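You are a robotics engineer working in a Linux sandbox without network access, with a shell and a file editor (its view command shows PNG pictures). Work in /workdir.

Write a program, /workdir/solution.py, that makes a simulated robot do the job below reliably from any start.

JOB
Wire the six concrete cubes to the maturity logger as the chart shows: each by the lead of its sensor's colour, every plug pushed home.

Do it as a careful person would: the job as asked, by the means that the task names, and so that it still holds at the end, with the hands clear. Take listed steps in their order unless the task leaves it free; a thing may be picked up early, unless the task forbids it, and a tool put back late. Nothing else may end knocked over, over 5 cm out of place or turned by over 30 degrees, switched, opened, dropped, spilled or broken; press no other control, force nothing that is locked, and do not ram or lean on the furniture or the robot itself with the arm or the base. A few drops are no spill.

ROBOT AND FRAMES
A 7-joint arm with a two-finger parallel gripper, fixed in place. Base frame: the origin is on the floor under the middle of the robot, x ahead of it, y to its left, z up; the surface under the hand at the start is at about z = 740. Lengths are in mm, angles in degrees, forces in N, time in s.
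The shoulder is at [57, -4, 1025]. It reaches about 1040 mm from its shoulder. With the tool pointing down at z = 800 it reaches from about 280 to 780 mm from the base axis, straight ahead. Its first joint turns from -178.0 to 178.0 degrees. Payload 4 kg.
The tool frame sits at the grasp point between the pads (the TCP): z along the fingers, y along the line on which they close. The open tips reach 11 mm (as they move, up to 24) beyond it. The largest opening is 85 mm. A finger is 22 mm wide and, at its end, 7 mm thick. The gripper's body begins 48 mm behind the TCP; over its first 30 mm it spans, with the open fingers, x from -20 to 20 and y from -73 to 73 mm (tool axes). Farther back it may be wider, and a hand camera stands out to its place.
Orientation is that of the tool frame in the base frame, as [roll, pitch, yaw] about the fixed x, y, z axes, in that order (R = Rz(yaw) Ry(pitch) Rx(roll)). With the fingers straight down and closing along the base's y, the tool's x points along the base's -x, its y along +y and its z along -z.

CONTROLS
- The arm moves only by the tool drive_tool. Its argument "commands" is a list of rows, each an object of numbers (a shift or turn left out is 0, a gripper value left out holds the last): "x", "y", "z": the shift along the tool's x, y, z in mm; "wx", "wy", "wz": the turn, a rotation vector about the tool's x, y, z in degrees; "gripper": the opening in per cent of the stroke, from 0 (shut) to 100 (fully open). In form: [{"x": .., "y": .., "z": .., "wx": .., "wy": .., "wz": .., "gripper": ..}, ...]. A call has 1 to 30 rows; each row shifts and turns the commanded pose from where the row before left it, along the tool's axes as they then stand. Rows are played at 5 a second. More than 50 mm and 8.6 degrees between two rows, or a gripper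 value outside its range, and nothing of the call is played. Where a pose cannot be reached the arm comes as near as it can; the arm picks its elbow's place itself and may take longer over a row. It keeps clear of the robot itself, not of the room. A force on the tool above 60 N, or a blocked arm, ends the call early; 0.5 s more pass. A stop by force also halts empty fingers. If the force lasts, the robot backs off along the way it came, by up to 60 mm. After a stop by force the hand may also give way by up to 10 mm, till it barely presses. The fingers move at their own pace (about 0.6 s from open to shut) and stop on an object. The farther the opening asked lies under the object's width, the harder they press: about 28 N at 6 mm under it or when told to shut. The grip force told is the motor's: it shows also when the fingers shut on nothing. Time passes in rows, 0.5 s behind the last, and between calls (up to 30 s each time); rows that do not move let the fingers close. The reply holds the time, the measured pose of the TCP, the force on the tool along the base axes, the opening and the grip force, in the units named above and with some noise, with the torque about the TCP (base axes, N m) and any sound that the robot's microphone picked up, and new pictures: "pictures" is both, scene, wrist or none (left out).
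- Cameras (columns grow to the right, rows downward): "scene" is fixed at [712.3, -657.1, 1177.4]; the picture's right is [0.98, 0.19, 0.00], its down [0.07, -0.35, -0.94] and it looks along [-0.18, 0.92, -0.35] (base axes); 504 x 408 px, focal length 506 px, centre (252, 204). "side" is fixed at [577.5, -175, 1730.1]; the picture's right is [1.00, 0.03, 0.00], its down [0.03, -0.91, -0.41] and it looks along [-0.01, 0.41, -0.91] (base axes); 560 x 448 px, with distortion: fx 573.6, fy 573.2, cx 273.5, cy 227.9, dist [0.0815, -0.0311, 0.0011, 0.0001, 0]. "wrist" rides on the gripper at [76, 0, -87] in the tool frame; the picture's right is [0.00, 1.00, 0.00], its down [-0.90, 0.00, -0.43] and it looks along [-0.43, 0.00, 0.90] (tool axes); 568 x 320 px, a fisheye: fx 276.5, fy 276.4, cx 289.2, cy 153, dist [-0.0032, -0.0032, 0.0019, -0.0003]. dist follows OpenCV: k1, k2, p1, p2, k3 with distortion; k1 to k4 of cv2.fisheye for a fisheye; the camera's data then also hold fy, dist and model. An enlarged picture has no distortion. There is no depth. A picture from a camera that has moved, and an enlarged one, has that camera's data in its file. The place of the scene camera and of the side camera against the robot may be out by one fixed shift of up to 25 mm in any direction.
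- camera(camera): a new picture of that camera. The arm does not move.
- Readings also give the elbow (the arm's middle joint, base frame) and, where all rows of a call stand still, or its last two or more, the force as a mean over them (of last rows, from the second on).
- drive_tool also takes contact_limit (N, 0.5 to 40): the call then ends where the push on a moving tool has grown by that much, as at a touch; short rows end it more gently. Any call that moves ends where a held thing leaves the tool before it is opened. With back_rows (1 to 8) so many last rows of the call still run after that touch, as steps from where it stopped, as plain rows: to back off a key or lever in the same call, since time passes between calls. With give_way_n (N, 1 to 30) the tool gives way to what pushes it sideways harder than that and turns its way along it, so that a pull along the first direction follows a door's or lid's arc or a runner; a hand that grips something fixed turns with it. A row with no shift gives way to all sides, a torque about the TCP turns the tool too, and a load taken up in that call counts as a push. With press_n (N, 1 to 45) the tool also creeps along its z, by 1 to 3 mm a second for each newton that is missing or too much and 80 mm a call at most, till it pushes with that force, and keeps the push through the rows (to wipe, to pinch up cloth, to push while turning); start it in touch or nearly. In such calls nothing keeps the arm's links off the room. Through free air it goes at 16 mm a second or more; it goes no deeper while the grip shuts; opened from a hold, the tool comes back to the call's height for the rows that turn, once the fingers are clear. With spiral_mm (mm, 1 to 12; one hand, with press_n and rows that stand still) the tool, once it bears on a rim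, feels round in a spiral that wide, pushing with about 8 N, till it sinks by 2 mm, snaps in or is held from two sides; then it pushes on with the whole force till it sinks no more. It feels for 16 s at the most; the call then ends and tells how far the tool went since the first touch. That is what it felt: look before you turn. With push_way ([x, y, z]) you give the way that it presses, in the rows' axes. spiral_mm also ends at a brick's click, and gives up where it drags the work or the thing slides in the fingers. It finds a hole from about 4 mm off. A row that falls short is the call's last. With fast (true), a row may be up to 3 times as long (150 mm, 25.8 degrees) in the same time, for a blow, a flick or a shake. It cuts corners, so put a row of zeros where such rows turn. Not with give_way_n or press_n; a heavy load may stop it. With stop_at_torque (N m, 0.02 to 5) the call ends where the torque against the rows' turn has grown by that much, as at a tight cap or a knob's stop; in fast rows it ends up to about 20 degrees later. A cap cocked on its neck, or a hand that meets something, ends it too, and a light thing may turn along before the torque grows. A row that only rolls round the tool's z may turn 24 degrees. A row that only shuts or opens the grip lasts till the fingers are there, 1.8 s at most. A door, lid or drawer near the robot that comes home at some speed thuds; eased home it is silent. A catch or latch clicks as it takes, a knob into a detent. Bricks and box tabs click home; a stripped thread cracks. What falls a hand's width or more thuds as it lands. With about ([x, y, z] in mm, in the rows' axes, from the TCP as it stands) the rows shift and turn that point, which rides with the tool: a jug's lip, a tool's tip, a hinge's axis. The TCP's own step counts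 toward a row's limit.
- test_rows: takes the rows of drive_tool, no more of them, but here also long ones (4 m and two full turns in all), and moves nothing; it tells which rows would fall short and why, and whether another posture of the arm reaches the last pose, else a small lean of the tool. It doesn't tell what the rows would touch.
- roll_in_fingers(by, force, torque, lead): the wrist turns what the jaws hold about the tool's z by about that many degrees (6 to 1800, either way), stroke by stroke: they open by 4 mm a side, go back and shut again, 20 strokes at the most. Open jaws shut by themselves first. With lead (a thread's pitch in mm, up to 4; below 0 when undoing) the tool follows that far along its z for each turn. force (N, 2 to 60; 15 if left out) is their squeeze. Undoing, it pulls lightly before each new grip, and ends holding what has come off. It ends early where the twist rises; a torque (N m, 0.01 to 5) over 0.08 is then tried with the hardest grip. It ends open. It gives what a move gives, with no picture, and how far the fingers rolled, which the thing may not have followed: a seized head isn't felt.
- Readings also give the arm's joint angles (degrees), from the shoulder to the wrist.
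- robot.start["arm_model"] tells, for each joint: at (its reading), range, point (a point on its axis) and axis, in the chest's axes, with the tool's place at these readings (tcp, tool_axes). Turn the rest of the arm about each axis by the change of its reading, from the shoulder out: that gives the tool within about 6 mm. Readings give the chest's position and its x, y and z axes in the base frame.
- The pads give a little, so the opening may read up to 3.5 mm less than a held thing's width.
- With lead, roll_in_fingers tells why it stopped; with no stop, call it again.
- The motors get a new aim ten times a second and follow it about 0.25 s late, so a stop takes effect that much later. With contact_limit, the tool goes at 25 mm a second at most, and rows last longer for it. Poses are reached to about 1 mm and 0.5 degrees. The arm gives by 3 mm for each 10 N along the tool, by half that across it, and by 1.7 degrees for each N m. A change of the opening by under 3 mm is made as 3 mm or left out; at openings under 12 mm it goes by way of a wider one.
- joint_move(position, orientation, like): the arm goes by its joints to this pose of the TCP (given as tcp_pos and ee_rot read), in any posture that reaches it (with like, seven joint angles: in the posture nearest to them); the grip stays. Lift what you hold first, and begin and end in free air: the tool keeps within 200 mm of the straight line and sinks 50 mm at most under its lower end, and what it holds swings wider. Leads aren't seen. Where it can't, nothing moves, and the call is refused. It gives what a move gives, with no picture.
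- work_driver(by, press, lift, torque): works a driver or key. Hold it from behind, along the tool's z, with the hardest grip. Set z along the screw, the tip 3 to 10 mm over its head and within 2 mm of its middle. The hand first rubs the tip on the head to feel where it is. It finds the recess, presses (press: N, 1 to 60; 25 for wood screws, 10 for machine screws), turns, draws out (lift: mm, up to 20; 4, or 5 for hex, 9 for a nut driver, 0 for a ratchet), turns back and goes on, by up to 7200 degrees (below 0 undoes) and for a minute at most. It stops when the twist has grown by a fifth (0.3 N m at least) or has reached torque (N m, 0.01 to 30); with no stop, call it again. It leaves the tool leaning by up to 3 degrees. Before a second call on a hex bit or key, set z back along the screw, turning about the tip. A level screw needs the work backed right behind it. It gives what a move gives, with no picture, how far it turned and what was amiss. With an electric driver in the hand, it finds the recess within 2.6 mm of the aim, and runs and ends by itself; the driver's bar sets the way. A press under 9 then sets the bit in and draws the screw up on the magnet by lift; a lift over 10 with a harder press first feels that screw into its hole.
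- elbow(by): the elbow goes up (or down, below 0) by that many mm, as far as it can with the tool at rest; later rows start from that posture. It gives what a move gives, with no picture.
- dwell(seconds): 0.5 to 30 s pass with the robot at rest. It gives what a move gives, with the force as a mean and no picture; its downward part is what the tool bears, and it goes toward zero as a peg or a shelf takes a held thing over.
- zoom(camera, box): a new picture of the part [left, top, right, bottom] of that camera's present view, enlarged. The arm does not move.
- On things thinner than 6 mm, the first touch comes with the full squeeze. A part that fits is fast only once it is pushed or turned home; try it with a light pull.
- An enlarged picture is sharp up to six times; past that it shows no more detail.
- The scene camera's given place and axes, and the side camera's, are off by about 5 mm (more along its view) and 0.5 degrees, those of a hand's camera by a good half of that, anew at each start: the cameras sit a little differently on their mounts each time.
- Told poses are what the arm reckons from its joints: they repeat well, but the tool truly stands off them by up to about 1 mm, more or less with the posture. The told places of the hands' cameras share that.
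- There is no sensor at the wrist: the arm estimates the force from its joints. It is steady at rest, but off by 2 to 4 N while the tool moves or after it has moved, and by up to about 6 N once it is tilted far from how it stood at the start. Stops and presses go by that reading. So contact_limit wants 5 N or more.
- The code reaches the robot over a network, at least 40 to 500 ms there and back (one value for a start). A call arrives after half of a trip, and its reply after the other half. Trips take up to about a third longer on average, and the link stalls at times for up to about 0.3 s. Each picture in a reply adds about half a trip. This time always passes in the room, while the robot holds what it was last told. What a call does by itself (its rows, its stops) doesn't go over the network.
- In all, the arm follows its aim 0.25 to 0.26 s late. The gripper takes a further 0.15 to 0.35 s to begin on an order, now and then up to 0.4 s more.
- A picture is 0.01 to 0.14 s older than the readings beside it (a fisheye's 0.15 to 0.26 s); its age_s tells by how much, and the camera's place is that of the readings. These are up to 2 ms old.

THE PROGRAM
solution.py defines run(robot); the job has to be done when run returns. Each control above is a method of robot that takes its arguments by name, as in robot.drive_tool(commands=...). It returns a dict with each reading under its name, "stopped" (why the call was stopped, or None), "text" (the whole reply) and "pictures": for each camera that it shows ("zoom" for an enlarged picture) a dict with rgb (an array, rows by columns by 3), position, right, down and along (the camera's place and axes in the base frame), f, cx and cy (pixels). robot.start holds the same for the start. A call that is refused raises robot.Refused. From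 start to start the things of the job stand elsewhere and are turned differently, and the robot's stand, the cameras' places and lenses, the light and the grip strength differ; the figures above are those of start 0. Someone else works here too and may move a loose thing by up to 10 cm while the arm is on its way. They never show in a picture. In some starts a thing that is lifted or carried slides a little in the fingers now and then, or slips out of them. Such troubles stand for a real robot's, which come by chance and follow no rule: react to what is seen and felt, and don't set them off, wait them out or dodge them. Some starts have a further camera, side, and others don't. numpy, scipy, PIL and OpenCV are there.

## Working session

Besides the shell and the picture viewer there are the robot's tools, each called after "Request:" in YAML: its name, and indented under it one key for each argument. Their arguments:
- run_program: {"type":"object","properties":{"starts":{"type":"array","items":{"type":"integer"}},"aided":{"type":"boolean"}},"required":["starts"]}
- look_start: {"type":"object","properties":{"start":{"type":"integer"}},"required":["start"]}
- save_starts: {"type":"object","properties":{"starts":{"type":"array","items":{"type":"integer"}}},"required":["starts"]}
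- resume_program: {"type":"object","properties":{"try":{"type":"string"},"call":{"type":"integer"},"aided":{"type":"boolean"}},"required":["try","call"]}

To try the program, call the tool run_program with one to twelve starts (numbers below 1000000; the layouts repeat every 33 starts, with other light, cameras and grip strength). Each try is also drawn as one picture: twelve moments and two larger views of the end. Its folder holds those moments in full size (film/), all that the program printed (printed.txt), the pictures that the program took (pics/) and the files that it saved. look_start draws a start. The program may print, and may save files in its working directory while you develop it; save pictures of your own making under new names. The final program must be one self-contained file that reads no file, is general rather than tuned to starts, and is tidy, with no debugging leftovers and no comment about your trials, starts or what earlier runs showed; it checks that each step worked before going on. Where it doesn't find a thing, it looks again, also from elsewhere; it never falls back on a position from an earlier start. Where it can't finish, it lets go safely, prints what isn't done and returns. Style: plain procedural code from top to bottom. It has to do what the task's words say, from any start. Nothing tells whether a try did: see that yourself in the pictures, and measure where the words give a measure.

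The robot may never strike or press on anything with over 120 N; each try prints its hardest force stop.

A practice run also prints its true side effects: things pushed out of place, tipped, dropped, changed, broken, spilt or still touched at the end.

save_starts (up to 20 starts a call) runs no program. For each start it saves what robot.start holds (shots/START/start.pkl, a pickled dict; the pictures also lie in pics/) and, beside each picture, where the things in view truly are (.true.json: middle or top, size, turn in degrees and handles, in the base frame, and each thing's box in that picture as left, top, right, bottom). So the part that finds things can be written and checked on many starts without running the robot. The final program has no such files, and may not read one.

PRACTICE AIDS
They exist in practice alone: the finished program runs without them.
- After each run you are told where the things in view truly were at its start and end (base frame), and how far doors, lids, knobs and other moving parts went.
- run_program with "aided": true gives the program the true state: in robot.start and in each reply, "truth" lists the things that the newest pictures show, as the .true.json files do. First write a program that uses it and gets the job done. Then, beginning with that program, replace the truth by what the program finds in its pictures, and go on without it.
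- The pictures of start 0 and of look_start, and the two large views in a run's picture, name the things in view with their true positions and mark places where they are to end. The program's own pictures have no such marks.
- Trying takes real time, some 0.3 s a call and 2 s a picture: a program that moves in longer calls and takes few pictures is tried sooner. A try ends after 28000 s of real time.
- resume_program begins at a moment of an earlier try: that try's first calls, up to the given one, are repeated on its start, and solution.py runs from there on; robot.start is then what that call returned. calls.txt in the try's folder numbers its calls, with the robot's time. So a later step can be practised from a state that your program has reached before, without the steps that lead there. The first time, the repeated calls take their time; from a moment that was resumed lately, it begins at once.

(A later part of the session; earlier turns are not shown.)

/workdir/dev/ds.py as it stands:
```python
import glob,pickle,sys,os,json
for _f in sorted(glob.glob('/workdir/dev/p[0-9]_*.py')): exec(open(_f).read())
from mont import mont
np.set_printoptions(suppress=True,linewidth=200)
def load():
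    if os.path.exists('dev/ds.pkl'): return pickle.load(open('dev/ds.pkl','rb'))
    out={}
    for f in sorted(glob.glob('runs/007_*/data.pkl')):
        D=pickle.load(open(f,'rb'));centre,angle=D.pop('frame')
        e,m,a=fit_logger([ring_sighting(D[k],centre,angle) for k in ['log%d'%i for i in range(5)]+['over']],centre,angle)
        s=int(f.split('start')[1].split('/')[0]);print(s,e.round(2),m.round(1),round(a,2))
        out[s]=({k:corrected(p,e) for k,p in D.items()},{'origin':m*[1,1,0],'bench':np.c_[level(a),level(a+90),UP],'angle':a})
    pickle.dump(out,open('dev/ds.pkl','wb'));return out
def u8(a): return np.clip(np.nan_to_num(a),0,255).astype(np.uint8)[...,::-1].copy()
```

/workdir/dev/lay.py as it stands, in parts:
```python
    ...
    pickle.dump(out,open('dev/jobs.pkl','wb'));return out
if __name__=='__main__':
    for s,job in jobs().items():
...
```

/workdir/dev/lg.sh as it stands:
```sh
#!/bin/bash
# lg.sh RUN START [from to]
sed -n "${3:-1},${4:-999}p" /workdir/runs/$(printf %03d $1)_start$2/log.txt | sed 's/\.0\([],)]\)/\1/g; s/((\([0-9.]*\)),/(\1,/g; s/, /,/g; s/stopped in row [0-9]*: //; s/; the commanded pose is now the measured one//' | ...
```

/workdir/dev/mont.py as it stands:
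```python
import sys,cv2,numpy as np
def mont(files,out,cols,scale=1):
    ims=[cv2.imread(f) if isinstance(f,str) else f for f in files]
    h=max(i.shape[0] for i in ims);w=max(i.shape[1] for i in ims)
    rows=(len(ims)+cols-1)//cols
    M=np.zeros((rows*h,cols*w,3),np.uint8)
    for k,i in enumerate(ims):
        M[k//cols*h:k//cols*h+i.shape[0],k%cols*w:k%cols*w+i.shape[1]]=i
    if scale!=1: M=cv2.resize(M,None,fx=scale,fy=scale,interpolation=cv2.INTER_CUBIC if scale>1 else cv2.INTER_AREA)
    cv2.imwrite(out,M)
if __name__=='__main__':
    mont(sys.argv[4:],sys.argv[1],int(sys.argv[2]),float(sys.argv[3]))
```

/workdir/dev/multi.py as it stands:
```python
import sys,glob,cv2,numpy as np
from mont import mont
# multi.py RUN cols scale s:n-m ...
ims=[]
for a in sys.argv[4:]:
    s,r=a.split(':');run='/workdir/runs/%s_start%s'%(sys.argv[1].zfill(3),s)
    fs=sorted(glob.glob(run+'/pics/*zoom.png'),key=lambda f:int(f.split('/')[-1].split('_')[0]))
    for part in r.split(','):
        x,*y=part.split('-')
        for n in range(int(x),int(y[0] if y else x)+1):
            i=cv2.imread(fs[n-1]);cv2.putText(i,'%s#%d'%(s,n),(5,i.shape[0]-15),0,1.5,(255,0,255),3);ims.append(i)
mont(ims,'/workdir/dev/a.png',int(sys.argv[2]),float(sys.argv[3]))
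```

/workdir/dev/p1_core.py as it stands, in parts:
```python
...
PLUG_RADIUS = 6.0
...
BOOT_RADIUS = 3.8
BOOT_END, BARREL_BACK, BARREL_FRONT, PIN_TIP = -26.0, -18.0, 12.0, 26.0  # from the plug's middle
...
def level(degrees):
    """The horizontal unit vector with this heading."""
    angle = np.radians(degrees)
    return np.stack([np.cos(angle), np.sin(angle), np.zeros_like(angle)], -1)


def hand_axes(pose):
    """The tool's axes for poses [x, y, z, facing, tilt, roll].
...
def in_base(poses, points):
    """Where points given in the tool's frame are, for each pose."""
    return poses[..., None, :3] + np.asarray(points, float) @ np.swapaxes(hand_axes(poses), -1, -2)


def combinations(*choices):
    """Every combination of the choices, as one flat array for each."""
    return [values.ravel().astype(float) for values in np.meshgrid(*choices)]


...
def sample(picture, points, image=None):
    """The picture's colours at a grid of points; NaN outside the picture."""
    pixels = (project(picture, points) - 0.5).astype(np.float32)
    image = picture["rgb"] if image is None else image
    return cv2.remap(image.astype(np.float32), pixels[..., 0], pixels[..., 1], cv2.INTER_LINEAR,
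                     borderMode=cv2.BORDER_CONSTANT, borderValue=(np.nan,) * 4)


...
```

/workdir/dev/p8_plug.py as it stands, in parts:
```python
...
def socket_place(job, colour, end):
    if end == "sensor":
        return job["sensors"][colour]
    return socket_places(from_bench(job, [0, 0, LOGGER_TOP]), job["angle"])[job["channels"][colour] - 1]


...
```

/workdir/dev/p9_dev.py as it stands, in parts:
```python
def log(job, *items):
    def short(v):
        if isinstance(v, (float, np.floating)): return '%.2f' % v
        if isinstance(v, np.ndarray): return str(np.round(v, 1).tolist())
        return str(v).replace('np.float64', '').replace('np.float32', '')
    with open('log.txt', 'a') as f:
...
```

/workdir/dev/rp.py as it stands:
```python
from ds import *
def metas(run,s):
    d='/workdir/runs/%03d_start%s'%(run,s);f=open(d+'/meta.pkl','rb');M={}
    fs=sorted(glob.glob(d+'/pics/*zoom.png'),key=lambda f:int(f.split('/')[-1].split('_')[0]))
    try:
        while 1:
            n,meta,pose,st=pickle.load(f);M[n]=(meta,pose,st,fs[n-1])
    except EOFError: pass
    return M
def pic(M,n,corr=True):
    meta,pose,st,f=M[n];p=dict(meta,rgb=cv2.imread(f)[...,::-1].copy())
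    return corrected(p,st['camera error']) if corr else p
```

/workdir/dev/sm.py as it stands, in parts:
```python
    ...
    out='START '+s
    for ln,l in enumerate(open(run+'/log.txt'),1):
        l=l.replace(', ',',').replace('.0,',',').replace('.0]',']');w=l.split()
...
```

View /workdir/dev/b.png

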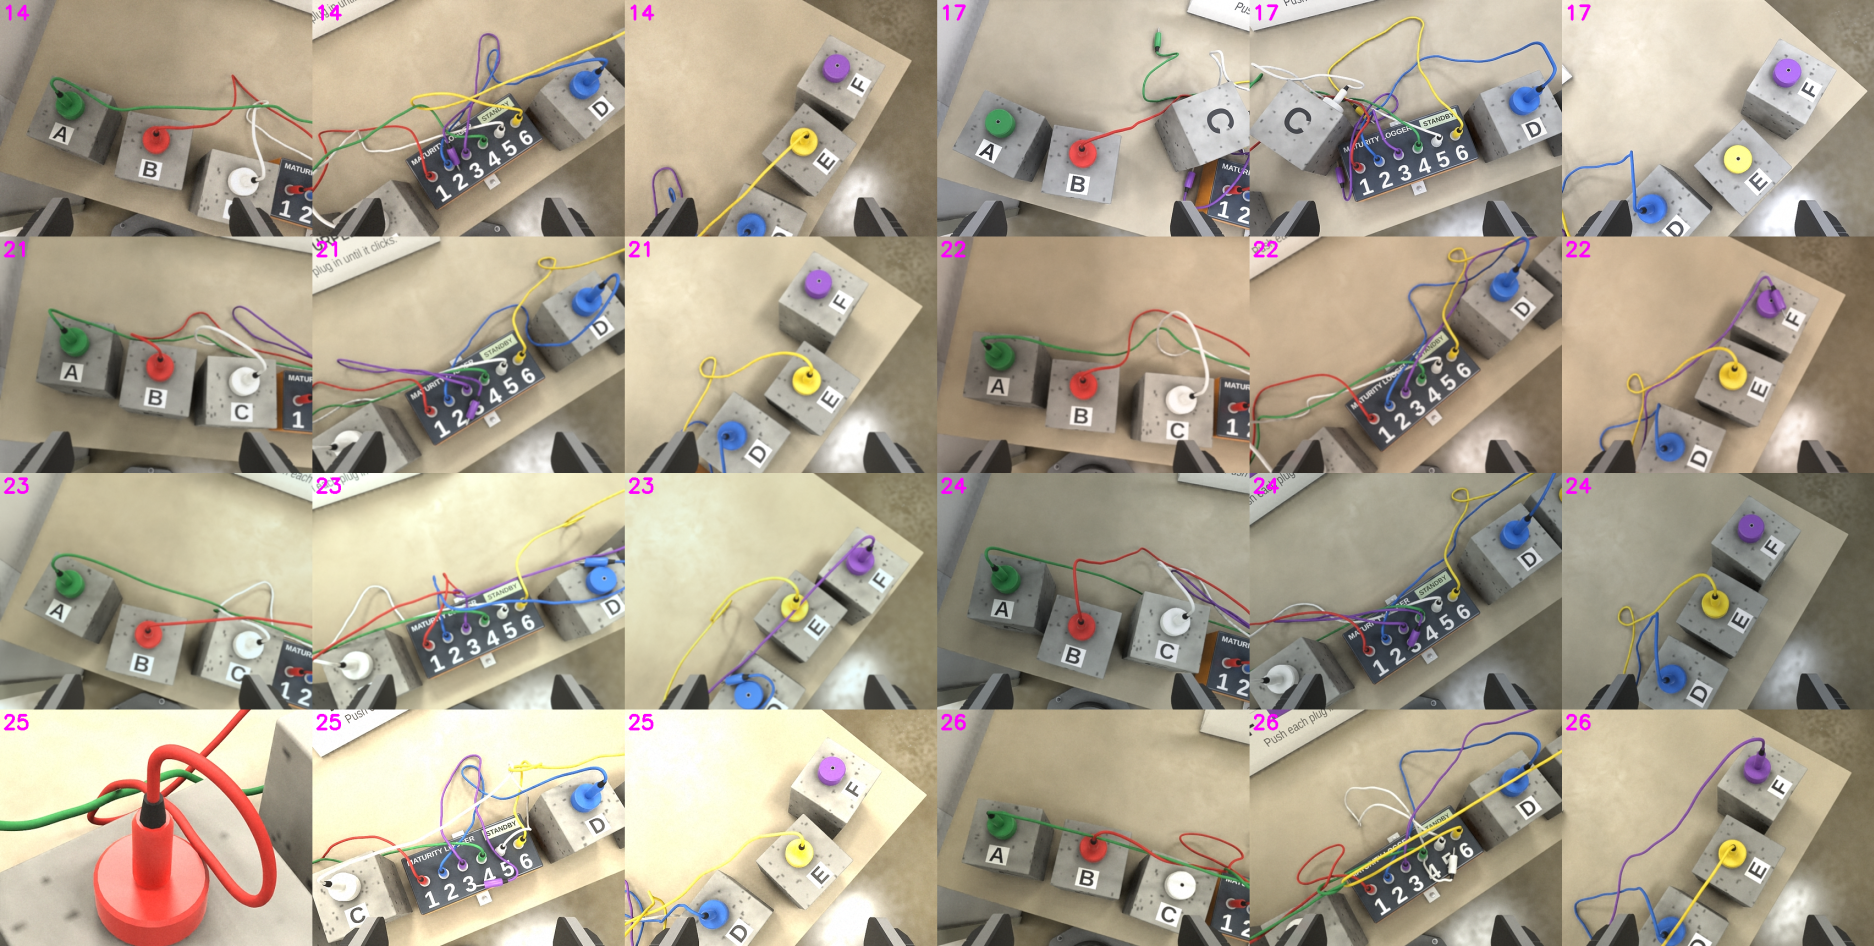

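```bash
cd /workdir; dev/lg.sh 20 14 204 232 | cut -c1-150; dev/lg.sh 20 22 150 172| cut -c1-150; dev/lg.sh 20 24 128 150| cut -c1-150;  python3 dev/multi.py 20 6 0.55 14:74-79 22:59-64 24:51-56 21:66-71 25:22-26
```

```text
1089 #71 == purple logger
1089 #71   way 105.04 105.04 n 6 turn 180.53 flips 0 top 1050.00 q [-77,35,-84,99,-133,-66,138]
1112 #72 purple [(0.98,[109,204],-144),(0.98,[126,180],-138)] (62,[0,10,0])
1118 #72   way 22.68 22.68 n 2 turn -203.06 flips 0 top 1020.10 q [-48,62,-34,51,-154,-83,-25]
1130 #73  near [(0.99,[23.7,17.5],-8),(0.99,[-1,0],2)]
1140 #73  take False touch 1.24 width 11.60 miss 3.49 up 1.20
1141 #73  spot [20,150] turn -45.00 cost 17.75
1141 #73   way 7.05 12.01 n 2 turn -45.04 flips 0 top 835.00 q [-65,64,-71,82,-129,-75,-97]
1150 #73  laid True 0.88 11.60 swing True
1158 #73  take True touch 0.73 width 11.60 miss 2.29 up 1.20
1161 #74  grip ((-0.6),-2,(0.87))
1161 #74   way 43.37 43.37 n 5 turn 105.84 flips 0 top 980.00 q [-130,47,-101,128,-154,-36,34]
1174 #75  hole facing -75.00 0.83 [0.6,0] fit (0.6,3,(0.89))
1179 #75  poke 0 0 depth 1.05 11.60
1183 #76  poke 2 0 depth 1.55 11.60
1187 #76  poke -2 0 depth 2.15 11.60
1190 #76  poke 1 2 depth 2.85 11.60
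1194 #76  poke -1 -2 depth 4.15 11.60
1197 #76  poke 1 -2 depth 5.15 11.60
1201 #76  poke -1 2 depth 5.95 11.60
1207 #77  boot 0.00 [0.2,-0.5,0.1]
1207 #77  push 0.00 click 0
1212 #78  boot 0.00 [-0.5,0.3,0.5]
1212 #78  push 0.00 click 0
1216 #79   way 28.50 28.50 n 3 turn 140.82 flips 0 top 1019.77 q [-77,44,-96,99,-122,-76,130]
1228 #80 purple [(0.99,[79,218],-172)] (62,[0,10,0])
1234 #80   way 25.74 25.74 n 2 turn -237.35 flips 0 top 1020.10 q [-47,60,-35,56,-158,-76,-62]
1248 #81  near [(0.99,[0.1,0.2],0)]
1257 #81  take False touch 0.94 width 11.60 miss 2.33 up 1.20
835 #56 == purple sensor
835 #56   way 66.56 66.56 n 8 turn -214.35 flips 0 top 1019.77 q [-29,17,0,94,0,51,0]
860 #57 purple [(0.97,[116,220],-157)] (62,[0,10,0])
866 #57   way 9.23 9.23 n 2 turn 142.56 flips 0 top 1019.64 q [-38,69,0,28,-5,92,152]
877 #58  near [(0.99,[0.2,1],-2)]
887 #58  take False touch 0.54 width 11.50 miss 2.14 up 1.20
888 #58  spot [20,210] turn -45.00 cost 16.65
888 #58   way 5.66 22.15 n 2 turn -45.07 flips 0 top 835.00 q [-35,51,0,68,-11,64,106]
896 #58  laid True 1.17 11.50 swing True
905 #58  take True touch 0.53 width 11.90 miss 2.35 up 1.20
907 #59  grip (7.8,2,(0.44))
907 #59   way 43.14 43.14 n 11 turn 108.83 flips 0 top 980.00 q [-82,67,0,29,140,-78,83]
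930 #60  hole facing -95.00 0.97 [1.2,-0.3] fit (10.6,0,(0.57))
936 #60  poke 0 0 depth -8.72 11.50
941 #61  poke 2 0 depth -8.82 11.50
945 #61  poke -2 0 depth -7.72 11.50
949 #61  poke 1 2 depth -6.42 11.20
954 #61  poke -1 -2 depth -1.52 11.50
959 #61  poke 1 -2 depth 7.58 11.50
965 #62  boot 0.00 [-0.2,0,0.1]
965 #62  push 0.00 click 0
970 #63  boot 0.00 [0.2,-0.4,0]
970 #63  push 0.00 click 0
765 #49 == purple logger
765 #49   way 84.10 84.10 n 6 turn 180.39 flips 0 top 1050.00 q [-77,35,-84,99,-133,-66,138]
789 #50 purple [(0.99,[57,225],-144),(0.99,[36,253],-144)] (62,[0,20,0])
796 #50   way 32.60 32.60 n 2 turn -209.56 flips 0 top 1019.80 q [-34,74,-31,22,-161,-103,-33]
810 #51  near [(1,[0,0.6],-1),(1,[-28.1,-20.2],4)]
820 #51  take False touch 1.14 width 12.30 miss 2.40 up 1.20
822 #51  spot [-20,210] turn -45.00 cost 14.58
822 #51   way 7.06 24.09 n 2 turn -45.11 flips 0 top 835.00 q [-57,65,-70,76,-129,-75,-109]
832 #51  laid True 1.17 12.30 swing True
842 #51  take True touch 1.03 width 11.60 miss 2.81 up 1.20
846 #52  grip (11.8,0,(0.48))
846 #52   way 44.95 44.95 n 4 turn 114.87 flips 0 top 980.00 q [-131,47,-101,128,-154,-36,34]
861 #53  hole facing -75.00 0.86 [-0.4,-0.1] fit ((-16),7,(0.61))
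868 #53  poke 0 0 depth 16.22 11.60
876 #54  boot 11.60 [-0.6,0.6,-0.3]
876 #54  push 11.60 click 0
883 #55  boot 6.10 [-0.1,-0.1,0.7]
886 #55   bear (18,0,0) [8.1,0,0] [15,0.4,-0.2] [-2.1,-1.2,0.3] 2.10 0 
888 #55   bear (30,0,0) [6.8,-0.2,0.1] [30.8,-0.1,0.7] [-3,-2.5,-0.3] 2.50 0 
890 #55   bear (36,0,0) [2.3,-1,-0.3] [33.9,-2,-0.8] [-3.7,-2.8,0.3] 2.50 0 
892 #55   bear (38,-3,0) [1.8,-1.3,0.4] [-0.5,0.6,1.9] [-19.4,3.6,-0.2] 0.00 0 the held thing left the tool
894 #55   bear (3,0,0) [0,2.1,-0.9] [-0.4,-0.6,2.3] [-19.2,2.2,0.7] 0.00 0 
894 #55  push 6.10 click 0
```

View /workdir/dev/a.png

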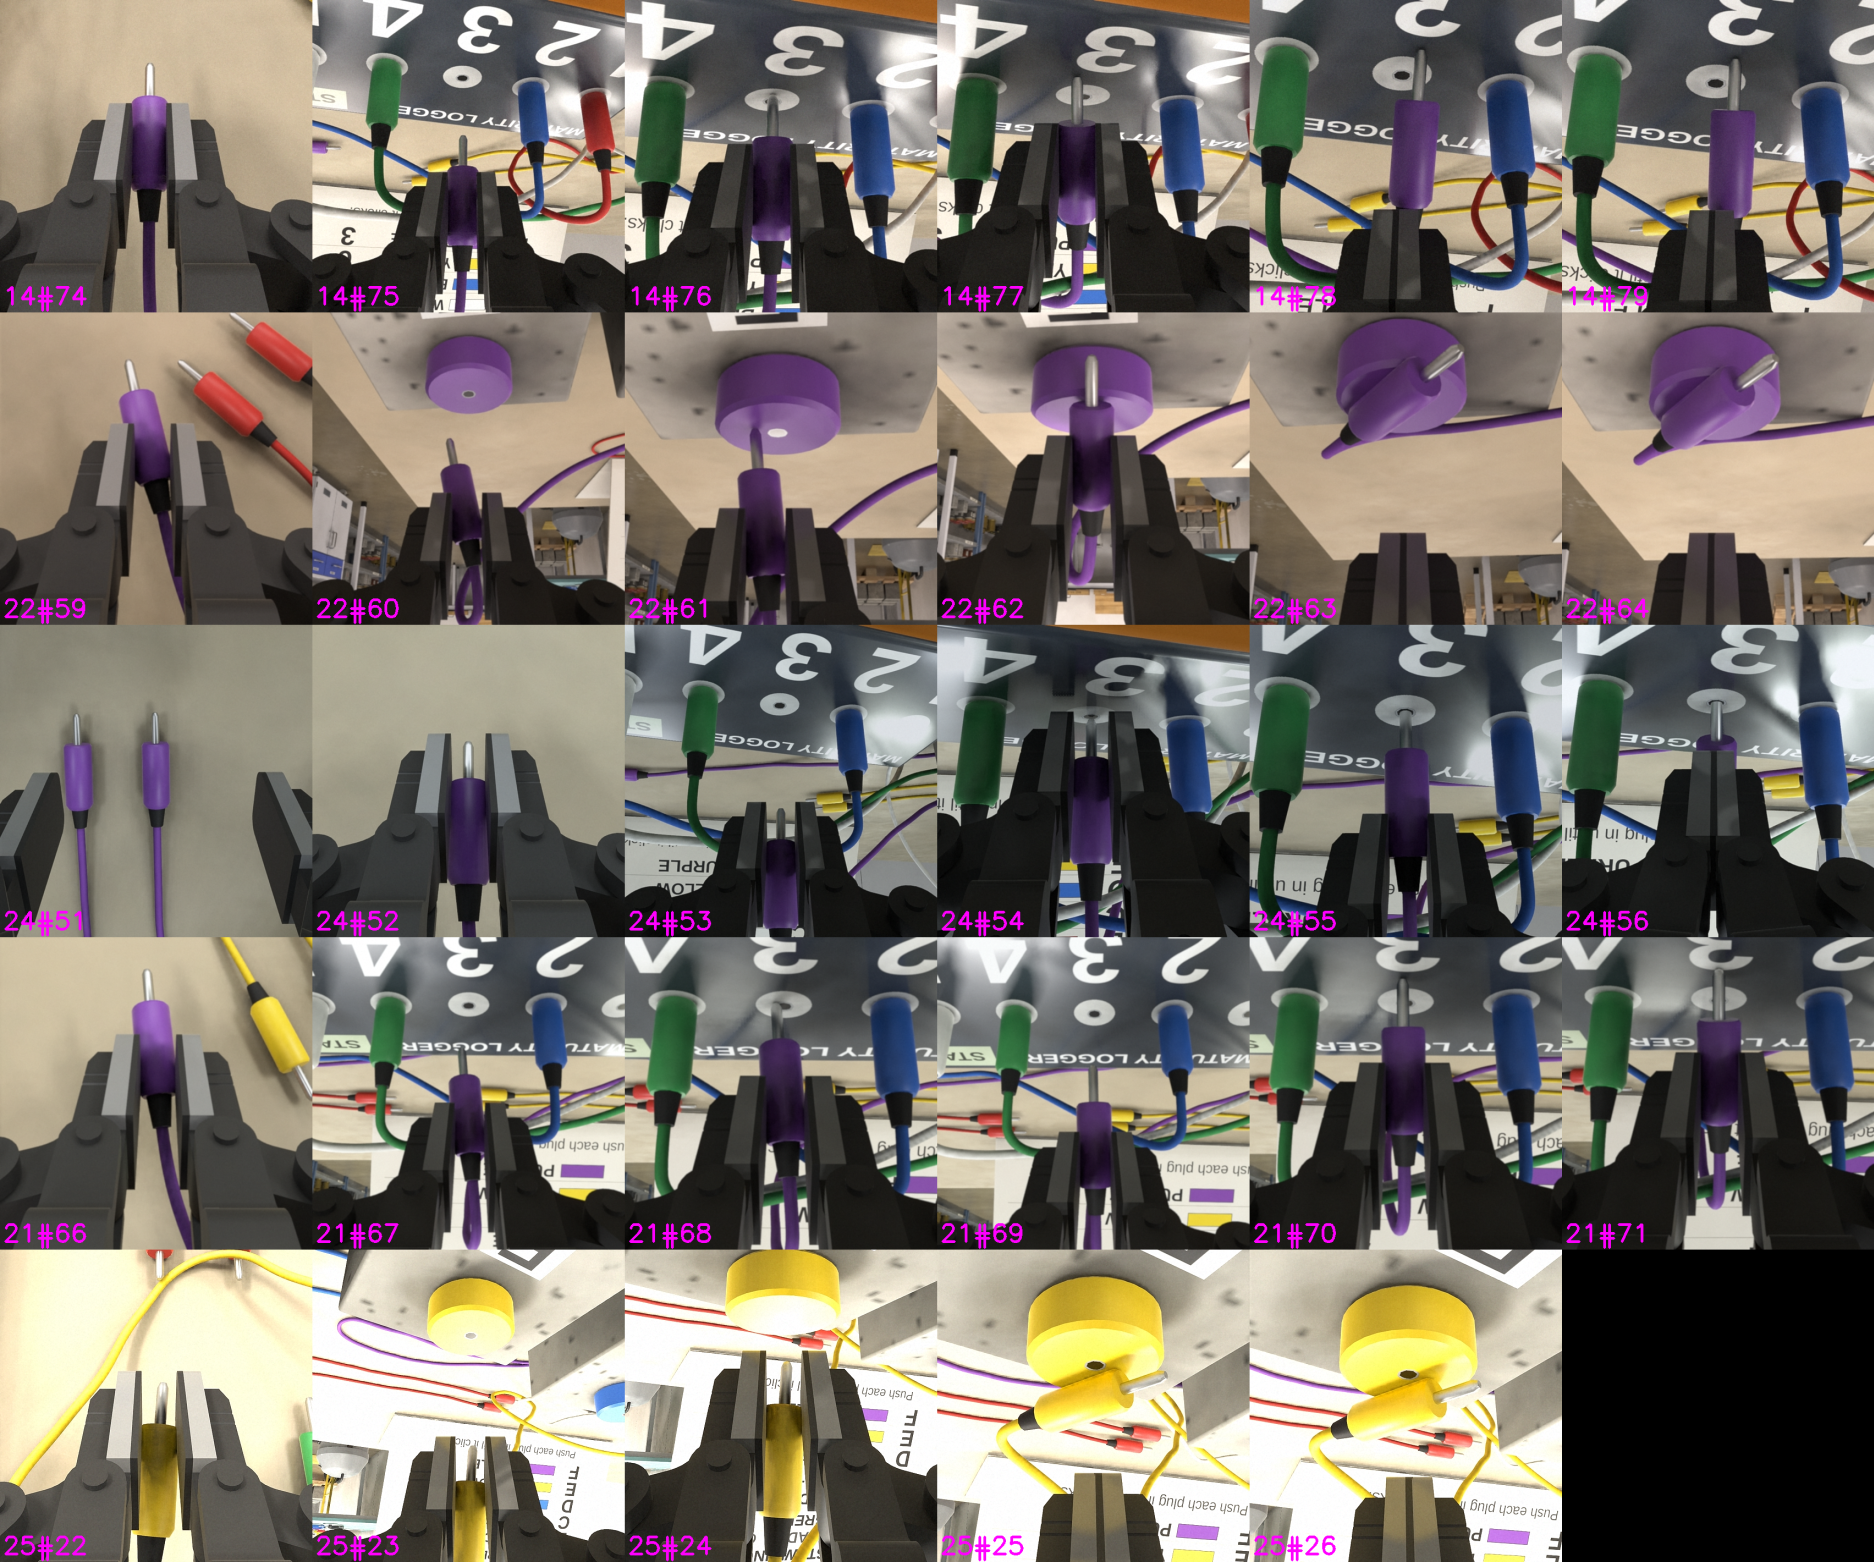

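```bash
cd /workdir; cat > dev/t27.py <<'EOF'
from rp import *
import glob,re
def fit(picture,pose,held,lo=-28,hi=14):
    slide, swing = combinations(np.arange(lo, hi+.1, 0.2), np.arange(-30, 30.1))
    pins = Rotation.from_euler("y", swing[:, None], degrees=True).apply(held["pin"])
    middles = held["middle"] - 9 * held["pin"] + (9 + slide[:, None]) * pins
    colours = cv2.GaussianBlur(np.log(picture["rgb"] + np.float32(20)), (0, 0), 1.2)
    edges = np.sqrt(np.linalg.norm(np.gradient(colours, axis=0), axis=2))
    around = np.radians(np.arange(-50, 51, 10))[:, None]
    arcs = np.sin(around) * [0, 1, 0] + np.cos(around) * np.cross([0, 1, 0], pins)[:, None]
    def edge_at(along, radius):
        rims = (middles + along * pins)[:, None] + radius * arcs
        return np.nan_to_num(sample(picture, rims @ hand_axes(pose).T + pose[:3], edges)).mean(1)
    score = (edge_at(BARREL_FRONT - 0.3, PLUG_RADIUS) - edge_at(BARREL_FRONT - 2.5, PLUG_RADIUS) / 2
             + edge_at(BARREL_BACK + 0.9, BOOT_RADIUS) - edge_at(BARREL_BACK + 4, PLUG_RADIUS) / 2)
    b = np.argmax(score - 0.002 * np.abs(slide) - 0.002 * np.abs(swing))
    return slide[b],swing[b],score[b],middles[b]+PIN_TIP*pins[b]
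if __name__=='__main__':
  for d in sorted(glob.glob('runs/020_start*')):
    s=d.split('start')[1];M=metas(20,s)
    L=[l.replace(', ',',').split() for l in open(d+'/log.txt')]
    for i,w in enumerate(L):
        if w[2]=='==': col,end=w[3:5]
        if w[2]=='hole': hf=' '.join(w[8:]).replace('np.float64','').replace('np.float32','');first=None
        if w[2]=='poke' and w[3:5]==['0','0']: first=w[6]
        if w[2]=='poke' and float(w[6])>5.8:
            n=int(w[1][1:])+1;_,pose,st,_=M[n]
            sl,sw,sc,tip=fit(pic(M,n),pose,st['held'])
            hole=socket_place(st,col,end);t=in_base(pose,[tip])[0]-hole
            nxt=[x for x in L[i:i+40] if x[2]=='push'][:2]
            ok=any(x[5]!='0' for x in nxt)
            if not ok or w[3:5]!=['0','0'] or t[2]>-5.5 or sc<0.65 or abs(sw)>5:
                print(s,n,col[0],end[0],hf,'first',first,'at',w[3:5],'d',w[6],'| %.1f %d %.2f tip along %.1f z %.1f'%(sl,sw,sc,t@level(pose[3]),t[2]),'' if ok else 'FAIL')
EOF
python3 dev/t27.py 2>&1 | tr -d "()'"
```

```text
12 19 b l 4.6,7,0.95 first 1.82 at [2, 0] d 8.42 | -0.8 -2 1.01 tip along 0.5 z -7.5 
12 62 y s 1.2,5,1.07 first 0.72 at [-2, 0] d 10.02 | 0.2 5 1.07 tip along 1.7 z -10.0 
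14 38 w s 2.4,0,0.93 first 9.48 at [0, 0] d 9.48 | -27.6 14 1.01 tip along 2.0 z 18.5 
14 70 g s -0.6,8,0.99 first 2.79 at [2, 0] d 6.29 | 0.2 1 1.05 tip along 2.0 z -6.4 
14 77 p l 0.6,3,0.89 first 1.05 at [-1, 2] d 5.95 | -1.4 27 0.91 tip along 15.2 z -0.9 FAIL
16 19 w l -0.6,-1,1.05 first 0.83 at [2, 0] d 9.43 | 0.4 5 0.94 tip along 3.5 z -9.4 
16 44 p l -1.2,-1,1.06 first 0.66 at [2, 0] d 8.16 | 0.2 0 1.03 tip along 0.2 z -8.3 
16 51 p s 2.2,0,1.03 first 0.65 at [2, 0] d 7.95 | -0.0 -1 1.03 tip along 1.2 z -7.7 
16 70 y l 1.6,-1,1.14 first 0.48 at [2, 0] d 8.98 | -0.0 0 1.12 tip along 0.8 z -8.8 
17 175 g s 0.8,24,0.76 first 10.08 at [0, 0] d 10.08 | -3.6 -4 0.59 tip along -1.9 z -6.3 FAIL
20 39 p l 5.8,15,1.15 first 1.15 at [2, 0] d 10.75 | -0.0 -2 1.24 tip along 0.3 z -10.3 
20 46 p s 1.0,-4,1.14 first 0.04 at [2, 0] d 7.54 | -0.0 -3 1.10 tip along 0.3 z -7.3 
21 29 b s 10.6,-1,0.9 first 14.04 at [0, 0] d 14.04 | -1.8 -14 0.76 tip along -6.8 z -11.3 FAIL
21 71 p l -0.0,3,0.73 first 3.76 at [-2, 0] d 6.86 | -1.6 16 0.62 tip along 8.7 z -4.0 FAIL
21 114 r l 9.4,-1,0.87 first 0.75 at [-2, 0] d 8.45 | -0.6 2 1.00 tip along 0.2 z -7.8 
22 62 p s 10.6,0,0.57 first -8.72 at [1, -2] d 7.58 | 6.8 6 0.66 tip along 8.1 z -14.0 FAIL
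23 38 w l 2.2,5,0.99 first 8.75 at [0, 0] d 8.75 | 0.6 10 0.84 tip along 5.7 z -8.8 
23 57 p s 7.8,5,1.04 first 1.48 at [-2, 0] d 10.38 | 0.2 7 0.92 tip along 1.5 z -10.2 
23 113 b s -4.2,-13,0.75 first 3.67 at [-2, 0] d 8.27 | -0.4 -2 0.69 tip along -3.3 z -7.8 FAIL
24 18 w l 2.6,2,0.93 first 8.59 at [0, 0] d 8.59 | 0.8 10 0.91 tip along 5.9 z -8.7 
24 54 p l -16.0,7,0.61 first 16.22 at [0, 0] d 16.22 | -16.6 -1 1.11 tip along -0.9 z 0.4 FAIL
24 63 p l 0.4,0,1.05 first 12.96 at [0, 0] d 12.96 | -0.2 -4 0.63 tip along -2.6 z -12.4 
25 24 y s 11.4,1,0.92 first 15.56 at [0, 0] d 15.56 | 4.8 1 0.68 tip along 1.3 z -20.3 FAIL
25 133 y s -0.2,-1,1.01 first 4.46 at [-2, 0] d 9.26 | -0.2 -1 1.04 tip along -4.6 z -8.9 FAIL
25 143 y s 8.4,3,1.05 first 1.17 at [-2, 0] d 9.57 | 0.4 0 1.06 tip along -1.2 z -9.9 
26 19 b l 5.2,3,0.96 first 0.98 at [-2, 0] d 9.08 | -0.4 5 0.91 tip along 1.7 z -8.6 
26 34 w l 7.2,-5,0.51 first -1.39 at [4, 0] d 8.01 | -17.2 4 0.66 tip along 5.1 z 9.5 FAIL
26 97 r s 0.8,-3,1.04 first 1.27 at [2, 0] d 7.67 | 0.2 -1 1.00 tip along 0.6 z -7.8 
26 128 y s -0.0,2,1.07 first 1.63 at [-1, -2] d 9.13 | -0.2 3 1.08 tip along 1.3 z -8.7 
27 45 w l 3.0,-5,1.0 first 1.00 at [2, 0] d 8.30 | 0.8 20 0.91 tip along 11.7 z -7.0 
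27 76 y s 0.6,0,1.1 first 2.00 at [2, 0] d 8.50 | -0.2 -1 1.09 tip along -0.7 z -8.1 
27 93 r s 1.4,-5,1.01 first 0.62 at [2, 0] d 7.22 | -0.2 -3 0.89 tip along -0.9 z -7.0 
```

```bash
cd /workdir; dev/lg.sh 20 17 57 100 | grep -v bear | cut -c1-170;  python3 dev/multi.py 20 4 0.8 17:26,27,29,32-40
```

```text
386 #25 == purple logger
386 #25   way 60.65 60.65 n 4 turn -210.17 flips 0 top 1050.00 q [53,38,45,69,147,-66,-159]
408 #26 purple [(0.99,[70,98],-168),(0.98,[67,133],-171)] (73,[0,20,7])
414 #26   way 16.85 16.85 n 2 turn 117.36 flips 0 top 1025.21 q [20,73,16,23,155,-103,-48]
425 #27  near [(1,[0,0.2],0)]
436 #27  take False touch 0.33 width 11.60 miss 2.16 up 1.20
437 #27  spot [-40,250] turn -60.00 cost 26.99
437 #27   way 37.93 40.71 n 4 turn -59.92 flips 0 top 910.00 q [29,75,15,24,144,-80,-112]
451 #27  laid True 0.71 11.60 swing True
461 #27  take True touch 0.13 width 11.60 miss 2.18 up 1.20
464 #28  grip ((-2),-1,(0.8))
464 #28   way 40.70 40.70 n 6 turn 147.53 flips 0 top 980.00 q [8,14,0,120,119,-32,97]
486 #29  hole facing -80.00 0.84 [0.3,0.2] fit ((-0.2),2,(1.13))
494 #29  poke 0 0 depth 9.93 11.20
502 #30  boot 6.40 [0.1,0.3,-0.3]
512 #30  push 6.40 click 1
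518 #31 == purple sensor
518 #31   way 62.72 62.72 n 6 turn -205.48 flips 0 top 1050.00 q [17,34,-24,69,17,61,-11]
541 #32 purple [(0.68,[65,130],-149)] (73,[0,10,0])
547 #32   way 9.12 9.12 n 2 turn 135.83 flips 0 top 1019.80 q [17,69,-16,29,9,91,142]
560 #33  near [(0.54,[0.1,-0],-5)]
571 #33  take False touch 2.94 width 12.50 miss 6.24 up 3.60
573 #33  spot [0,250] turn -75.00 cost 25.95
573 #33   way 20.21 35.91 n 3 turn -75.01 flips 0 top 835.00 q [25,74,-16,23,6,78,57]
576 #33   FORCE [-22,-21,3] [13,228,835]
580 #33   FORCE [-12,-10,4] [2,248,800]
582 #33   STOPPED the arm was blocked
584 #33  laid False 100.39 12.00 swing True
590 #33   way 6.62 6.62 n 1 turn -61.43 flips 0 top 1019.77 q [30,33,0,69,0,60,0]
598 #34 purple [(0.94,[-4,171],-154)] (82,[0,0,0])
603 #34   way 5.16 5.16 n 2 turn 131.46 flips 0 top 1019.70 q [30,62,0,44,0,74,131]
615 #35  near [(0.94,[1.1,-0.1],-2)]
622 #35  take False touch 9.74 width 0.00 miss 10.21 up 3.60
625 #35   way 5.12 5.12 n 1 turn -129.74 flips 0 top 1019.77 q [30,33,0,69,0,60,0]
637 #36 purple [(0.93,[-4,172],-156)] (88,[0,10,0])
642 #36   way 5.70 5.70 n 2 turn 129.55 flips 0 top 1019.80 q [27,68,0,31,-7,88,133]
654 #37  near [(0.96,[0.9,-0.2],0)]
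661 #37  take False touch 10.74 width 0.00 miss 11.09 up 3.60
665 #37   way 5.72 5.72 n 2 turn -129.09 flips 0 top 1019.77 q [30,33,0,69,0,60,0]
678 #38 purple [(0.93,[-4,172],-156)] (93,[30,0,0])
```

View /workdir/dev/a.png

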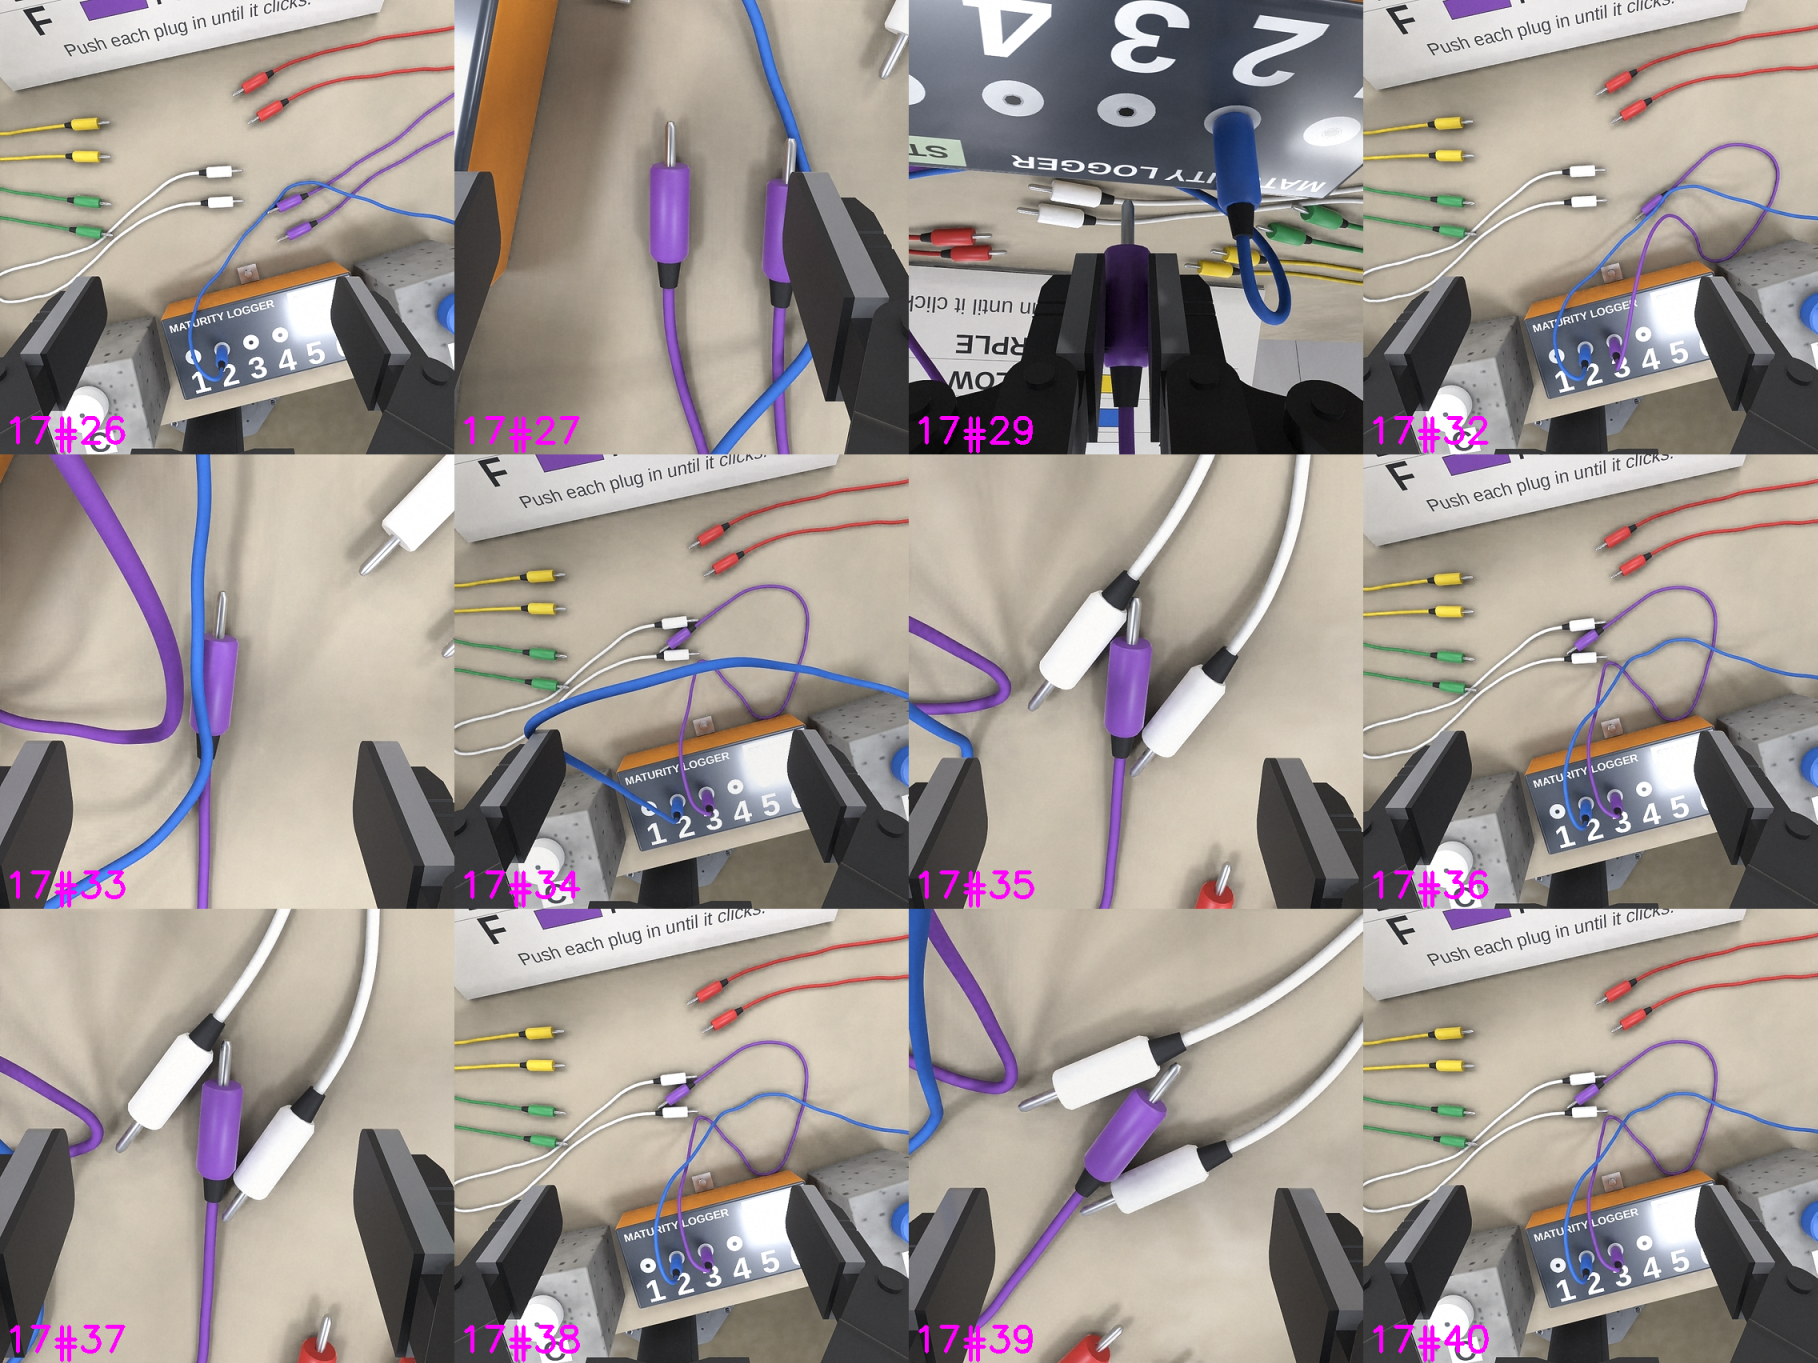

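```bash
cd /workdir; dev/lg.sh 20 27 230 250 | grep -v bear | cut -c1-150; dev/lg.sh 20 26 150 196 | grep -v 'bear\|way' | cut -c1-150; dev/lg.sh 20 23 18 62 | grep -v 'bear\|way' | cut -c1-150; python3 dev/multi.py 20 5 0.65 27:84-88 26:73-75,80,81 23:14,15,17,25,26 25:50,51,61,63,69
```

```text
1258 #83 == red sensor
1258 #83   way 29.91 29.91 n 3 turn 137.01 flips 0 top 1019.77 q [-79,46,-89,90,-121,-77,135]
1271 #84 red [(0.83,[196,138],-7)] (74,[0,10,0])
1276 #84   way 6.14 6.14 n 2 turn -63.64 flips 0 top 1019.60 q [-66,70,-65,52,-111,-82,102]
1283 #85  near [(0.82,[1,1.7],3)]
1293 #85  take False touch 0.73 width 11.70 miss 2.07 up 1.20
1294 #85  spot [200,190] turn 0.00 cost 4.11
1294 #85   way 3.78 6.05 n 2 turn -0.07 flips 0 top 835.00 q [-52,63,-34,50,-129,-67,104]
1303 #85  laid True 1.01 11.70 swing True
1311 #85  take True touch 0.23 width 11.70 miss 1.94 up 1.20
1314 #86  grip ((-0.4),-2,(0.91))
1314 #86   way 46.49 46.49 n 5 turn -146.29 flips 0 top 980.00 q [41,8,0,127,-134,-63,-130]
1324 #86   FORCE [-6,-15,-4] [-183,137,929]
1328 #86   STOPPED the arm was blocked
1328 #86  CARRY FAILED 11.70
1328 #86  spot [200,190] turn 0.00 cost 0.01
1328 #86   way 21.48 21.48 n 3 turn 153.53 flips 0 top 1020.00 q [-36,62,-17,76,-95,-57,56]
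1328 #86   FORCE [-14,-35,-31] [-134,75,1020]
1342 #86   MISS [1.3,1.2,7.2,0.2,0.7,0.2] [-0.9,3.4,10]
1344 #86  laid True 13.05 2.90 swing False
1347 #86   way 21.26 21.26 n 4 turn 93.48 flips 0 top 1049.07 q [-89,39,-137,122,-140,-78,123]
885 #58  near []
914 #62 white [(0.45,[48,68],106)] (79,[-10,-10,0])
925 #63  near []
997 #72 == green logger
1006 #73 green [(0.89,[4,210],0),(0.82,[5,173],-12)] (70,[0,0,0])
1031 #74  near [(0.96,[0.1,1.1],1)]
1040 #75  near [(0.92,[36.9,-0.1],12),(0.91,[-0.8,-0.3],-4)]
1049 #75  take True touch 0.83 width 11.70 miss 2.56 up 1.20
1052 #76  grip ((-0),-2,(0.64))
1063 #77  hole facing -85.00 0.33 [1.9,0.8] fit (1.2,0,(0.86))
1070 #77  poke 0 0 depth 8.71 11.70
1076 #78  boot 6.80 [0.2,0.2,-0.3]
1091 #78  push 6.80 click 1
1096 #79 == green sensor
1110 #79   FORCE [-15,-7,-23] [-19,134,1020]
1117 #79   MISS [-12.6,-3.9,-5.4,-0.1,-2.2,-1.3] [-17.2,-9.6,-28.3]
1123 #80 green [(0.99,[6,200],-12)] (12,[0,50,0])
1128 #80   FORCE [-13,-1,-8] [16,176,946]
1142 #81  near [(1,[0.2,-0.2],-2)]
121 #13 == blue logger
138 #14 blue [(0.94,[164,80],-176),(0.93,[163,45],-177)] (121,[150,40,-7])
155 #15  near [(0.91,[-1.3,1.3],-6)]
174 #16  near [(0.88,[2.2,-1.7],7),(0.82,[27.9,21.6],5)]
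185 #16  take False touch -0.27 width 0.00 miss 6.70 up 1.20
200 #17 blue [(0.94,[165,80],-176),(0.9,[162,43],178)] (134,[-10,-30,21])
216 #18  near [(0.87,[1,-0.8],-2),(0.84,[29,23.6],5)]
227 #18  take False touch -0.46 width 0.00 miss 6.32 up 1.20
242 #19 blue [(0.94,[165,80],-177),(0.91,[163,38],-179)] None
242 #19 blue [(0.94,[165,80],-177),(0.91,[163,38],-179)] (71,[10,30,7])
262 #20  near [(1,[-0.9,0.8],-1),(0.9,[-31.4,-27.1],0)]
272 #20  take False touch 0.59 width 12.00 miss 2.13 up 1.20
273 #20  spot [100,170] turn -45.00 cost 17.87
286 #20  laid True 1.21 11.70 swing True
295 #20  take True touch 1.23 width 11.70 miss 2.82 up 1.20
297 #21  grip ((-1.8),-1,(0.8))
316 #22  hole facing -65.00 0.88 [0.3,0.3] fit ((-0),6,(0.87))
324 #22  poke 0 0 depth 11.54 11.70
330 #23  boot 6.80 [-0.4,0.3,-0.3]
338 #23  push 6.80 click 1
343 #24 == blue sensor
367 #25 blue [(0.93,[160,32],-170)] None
383 #27 blue [(0.91,[158,32],-170)] None
395 #29 blue [(0.95,[160,32],-169)] None
410 #31 blue [(0.87,[158,32],-172)] None
```

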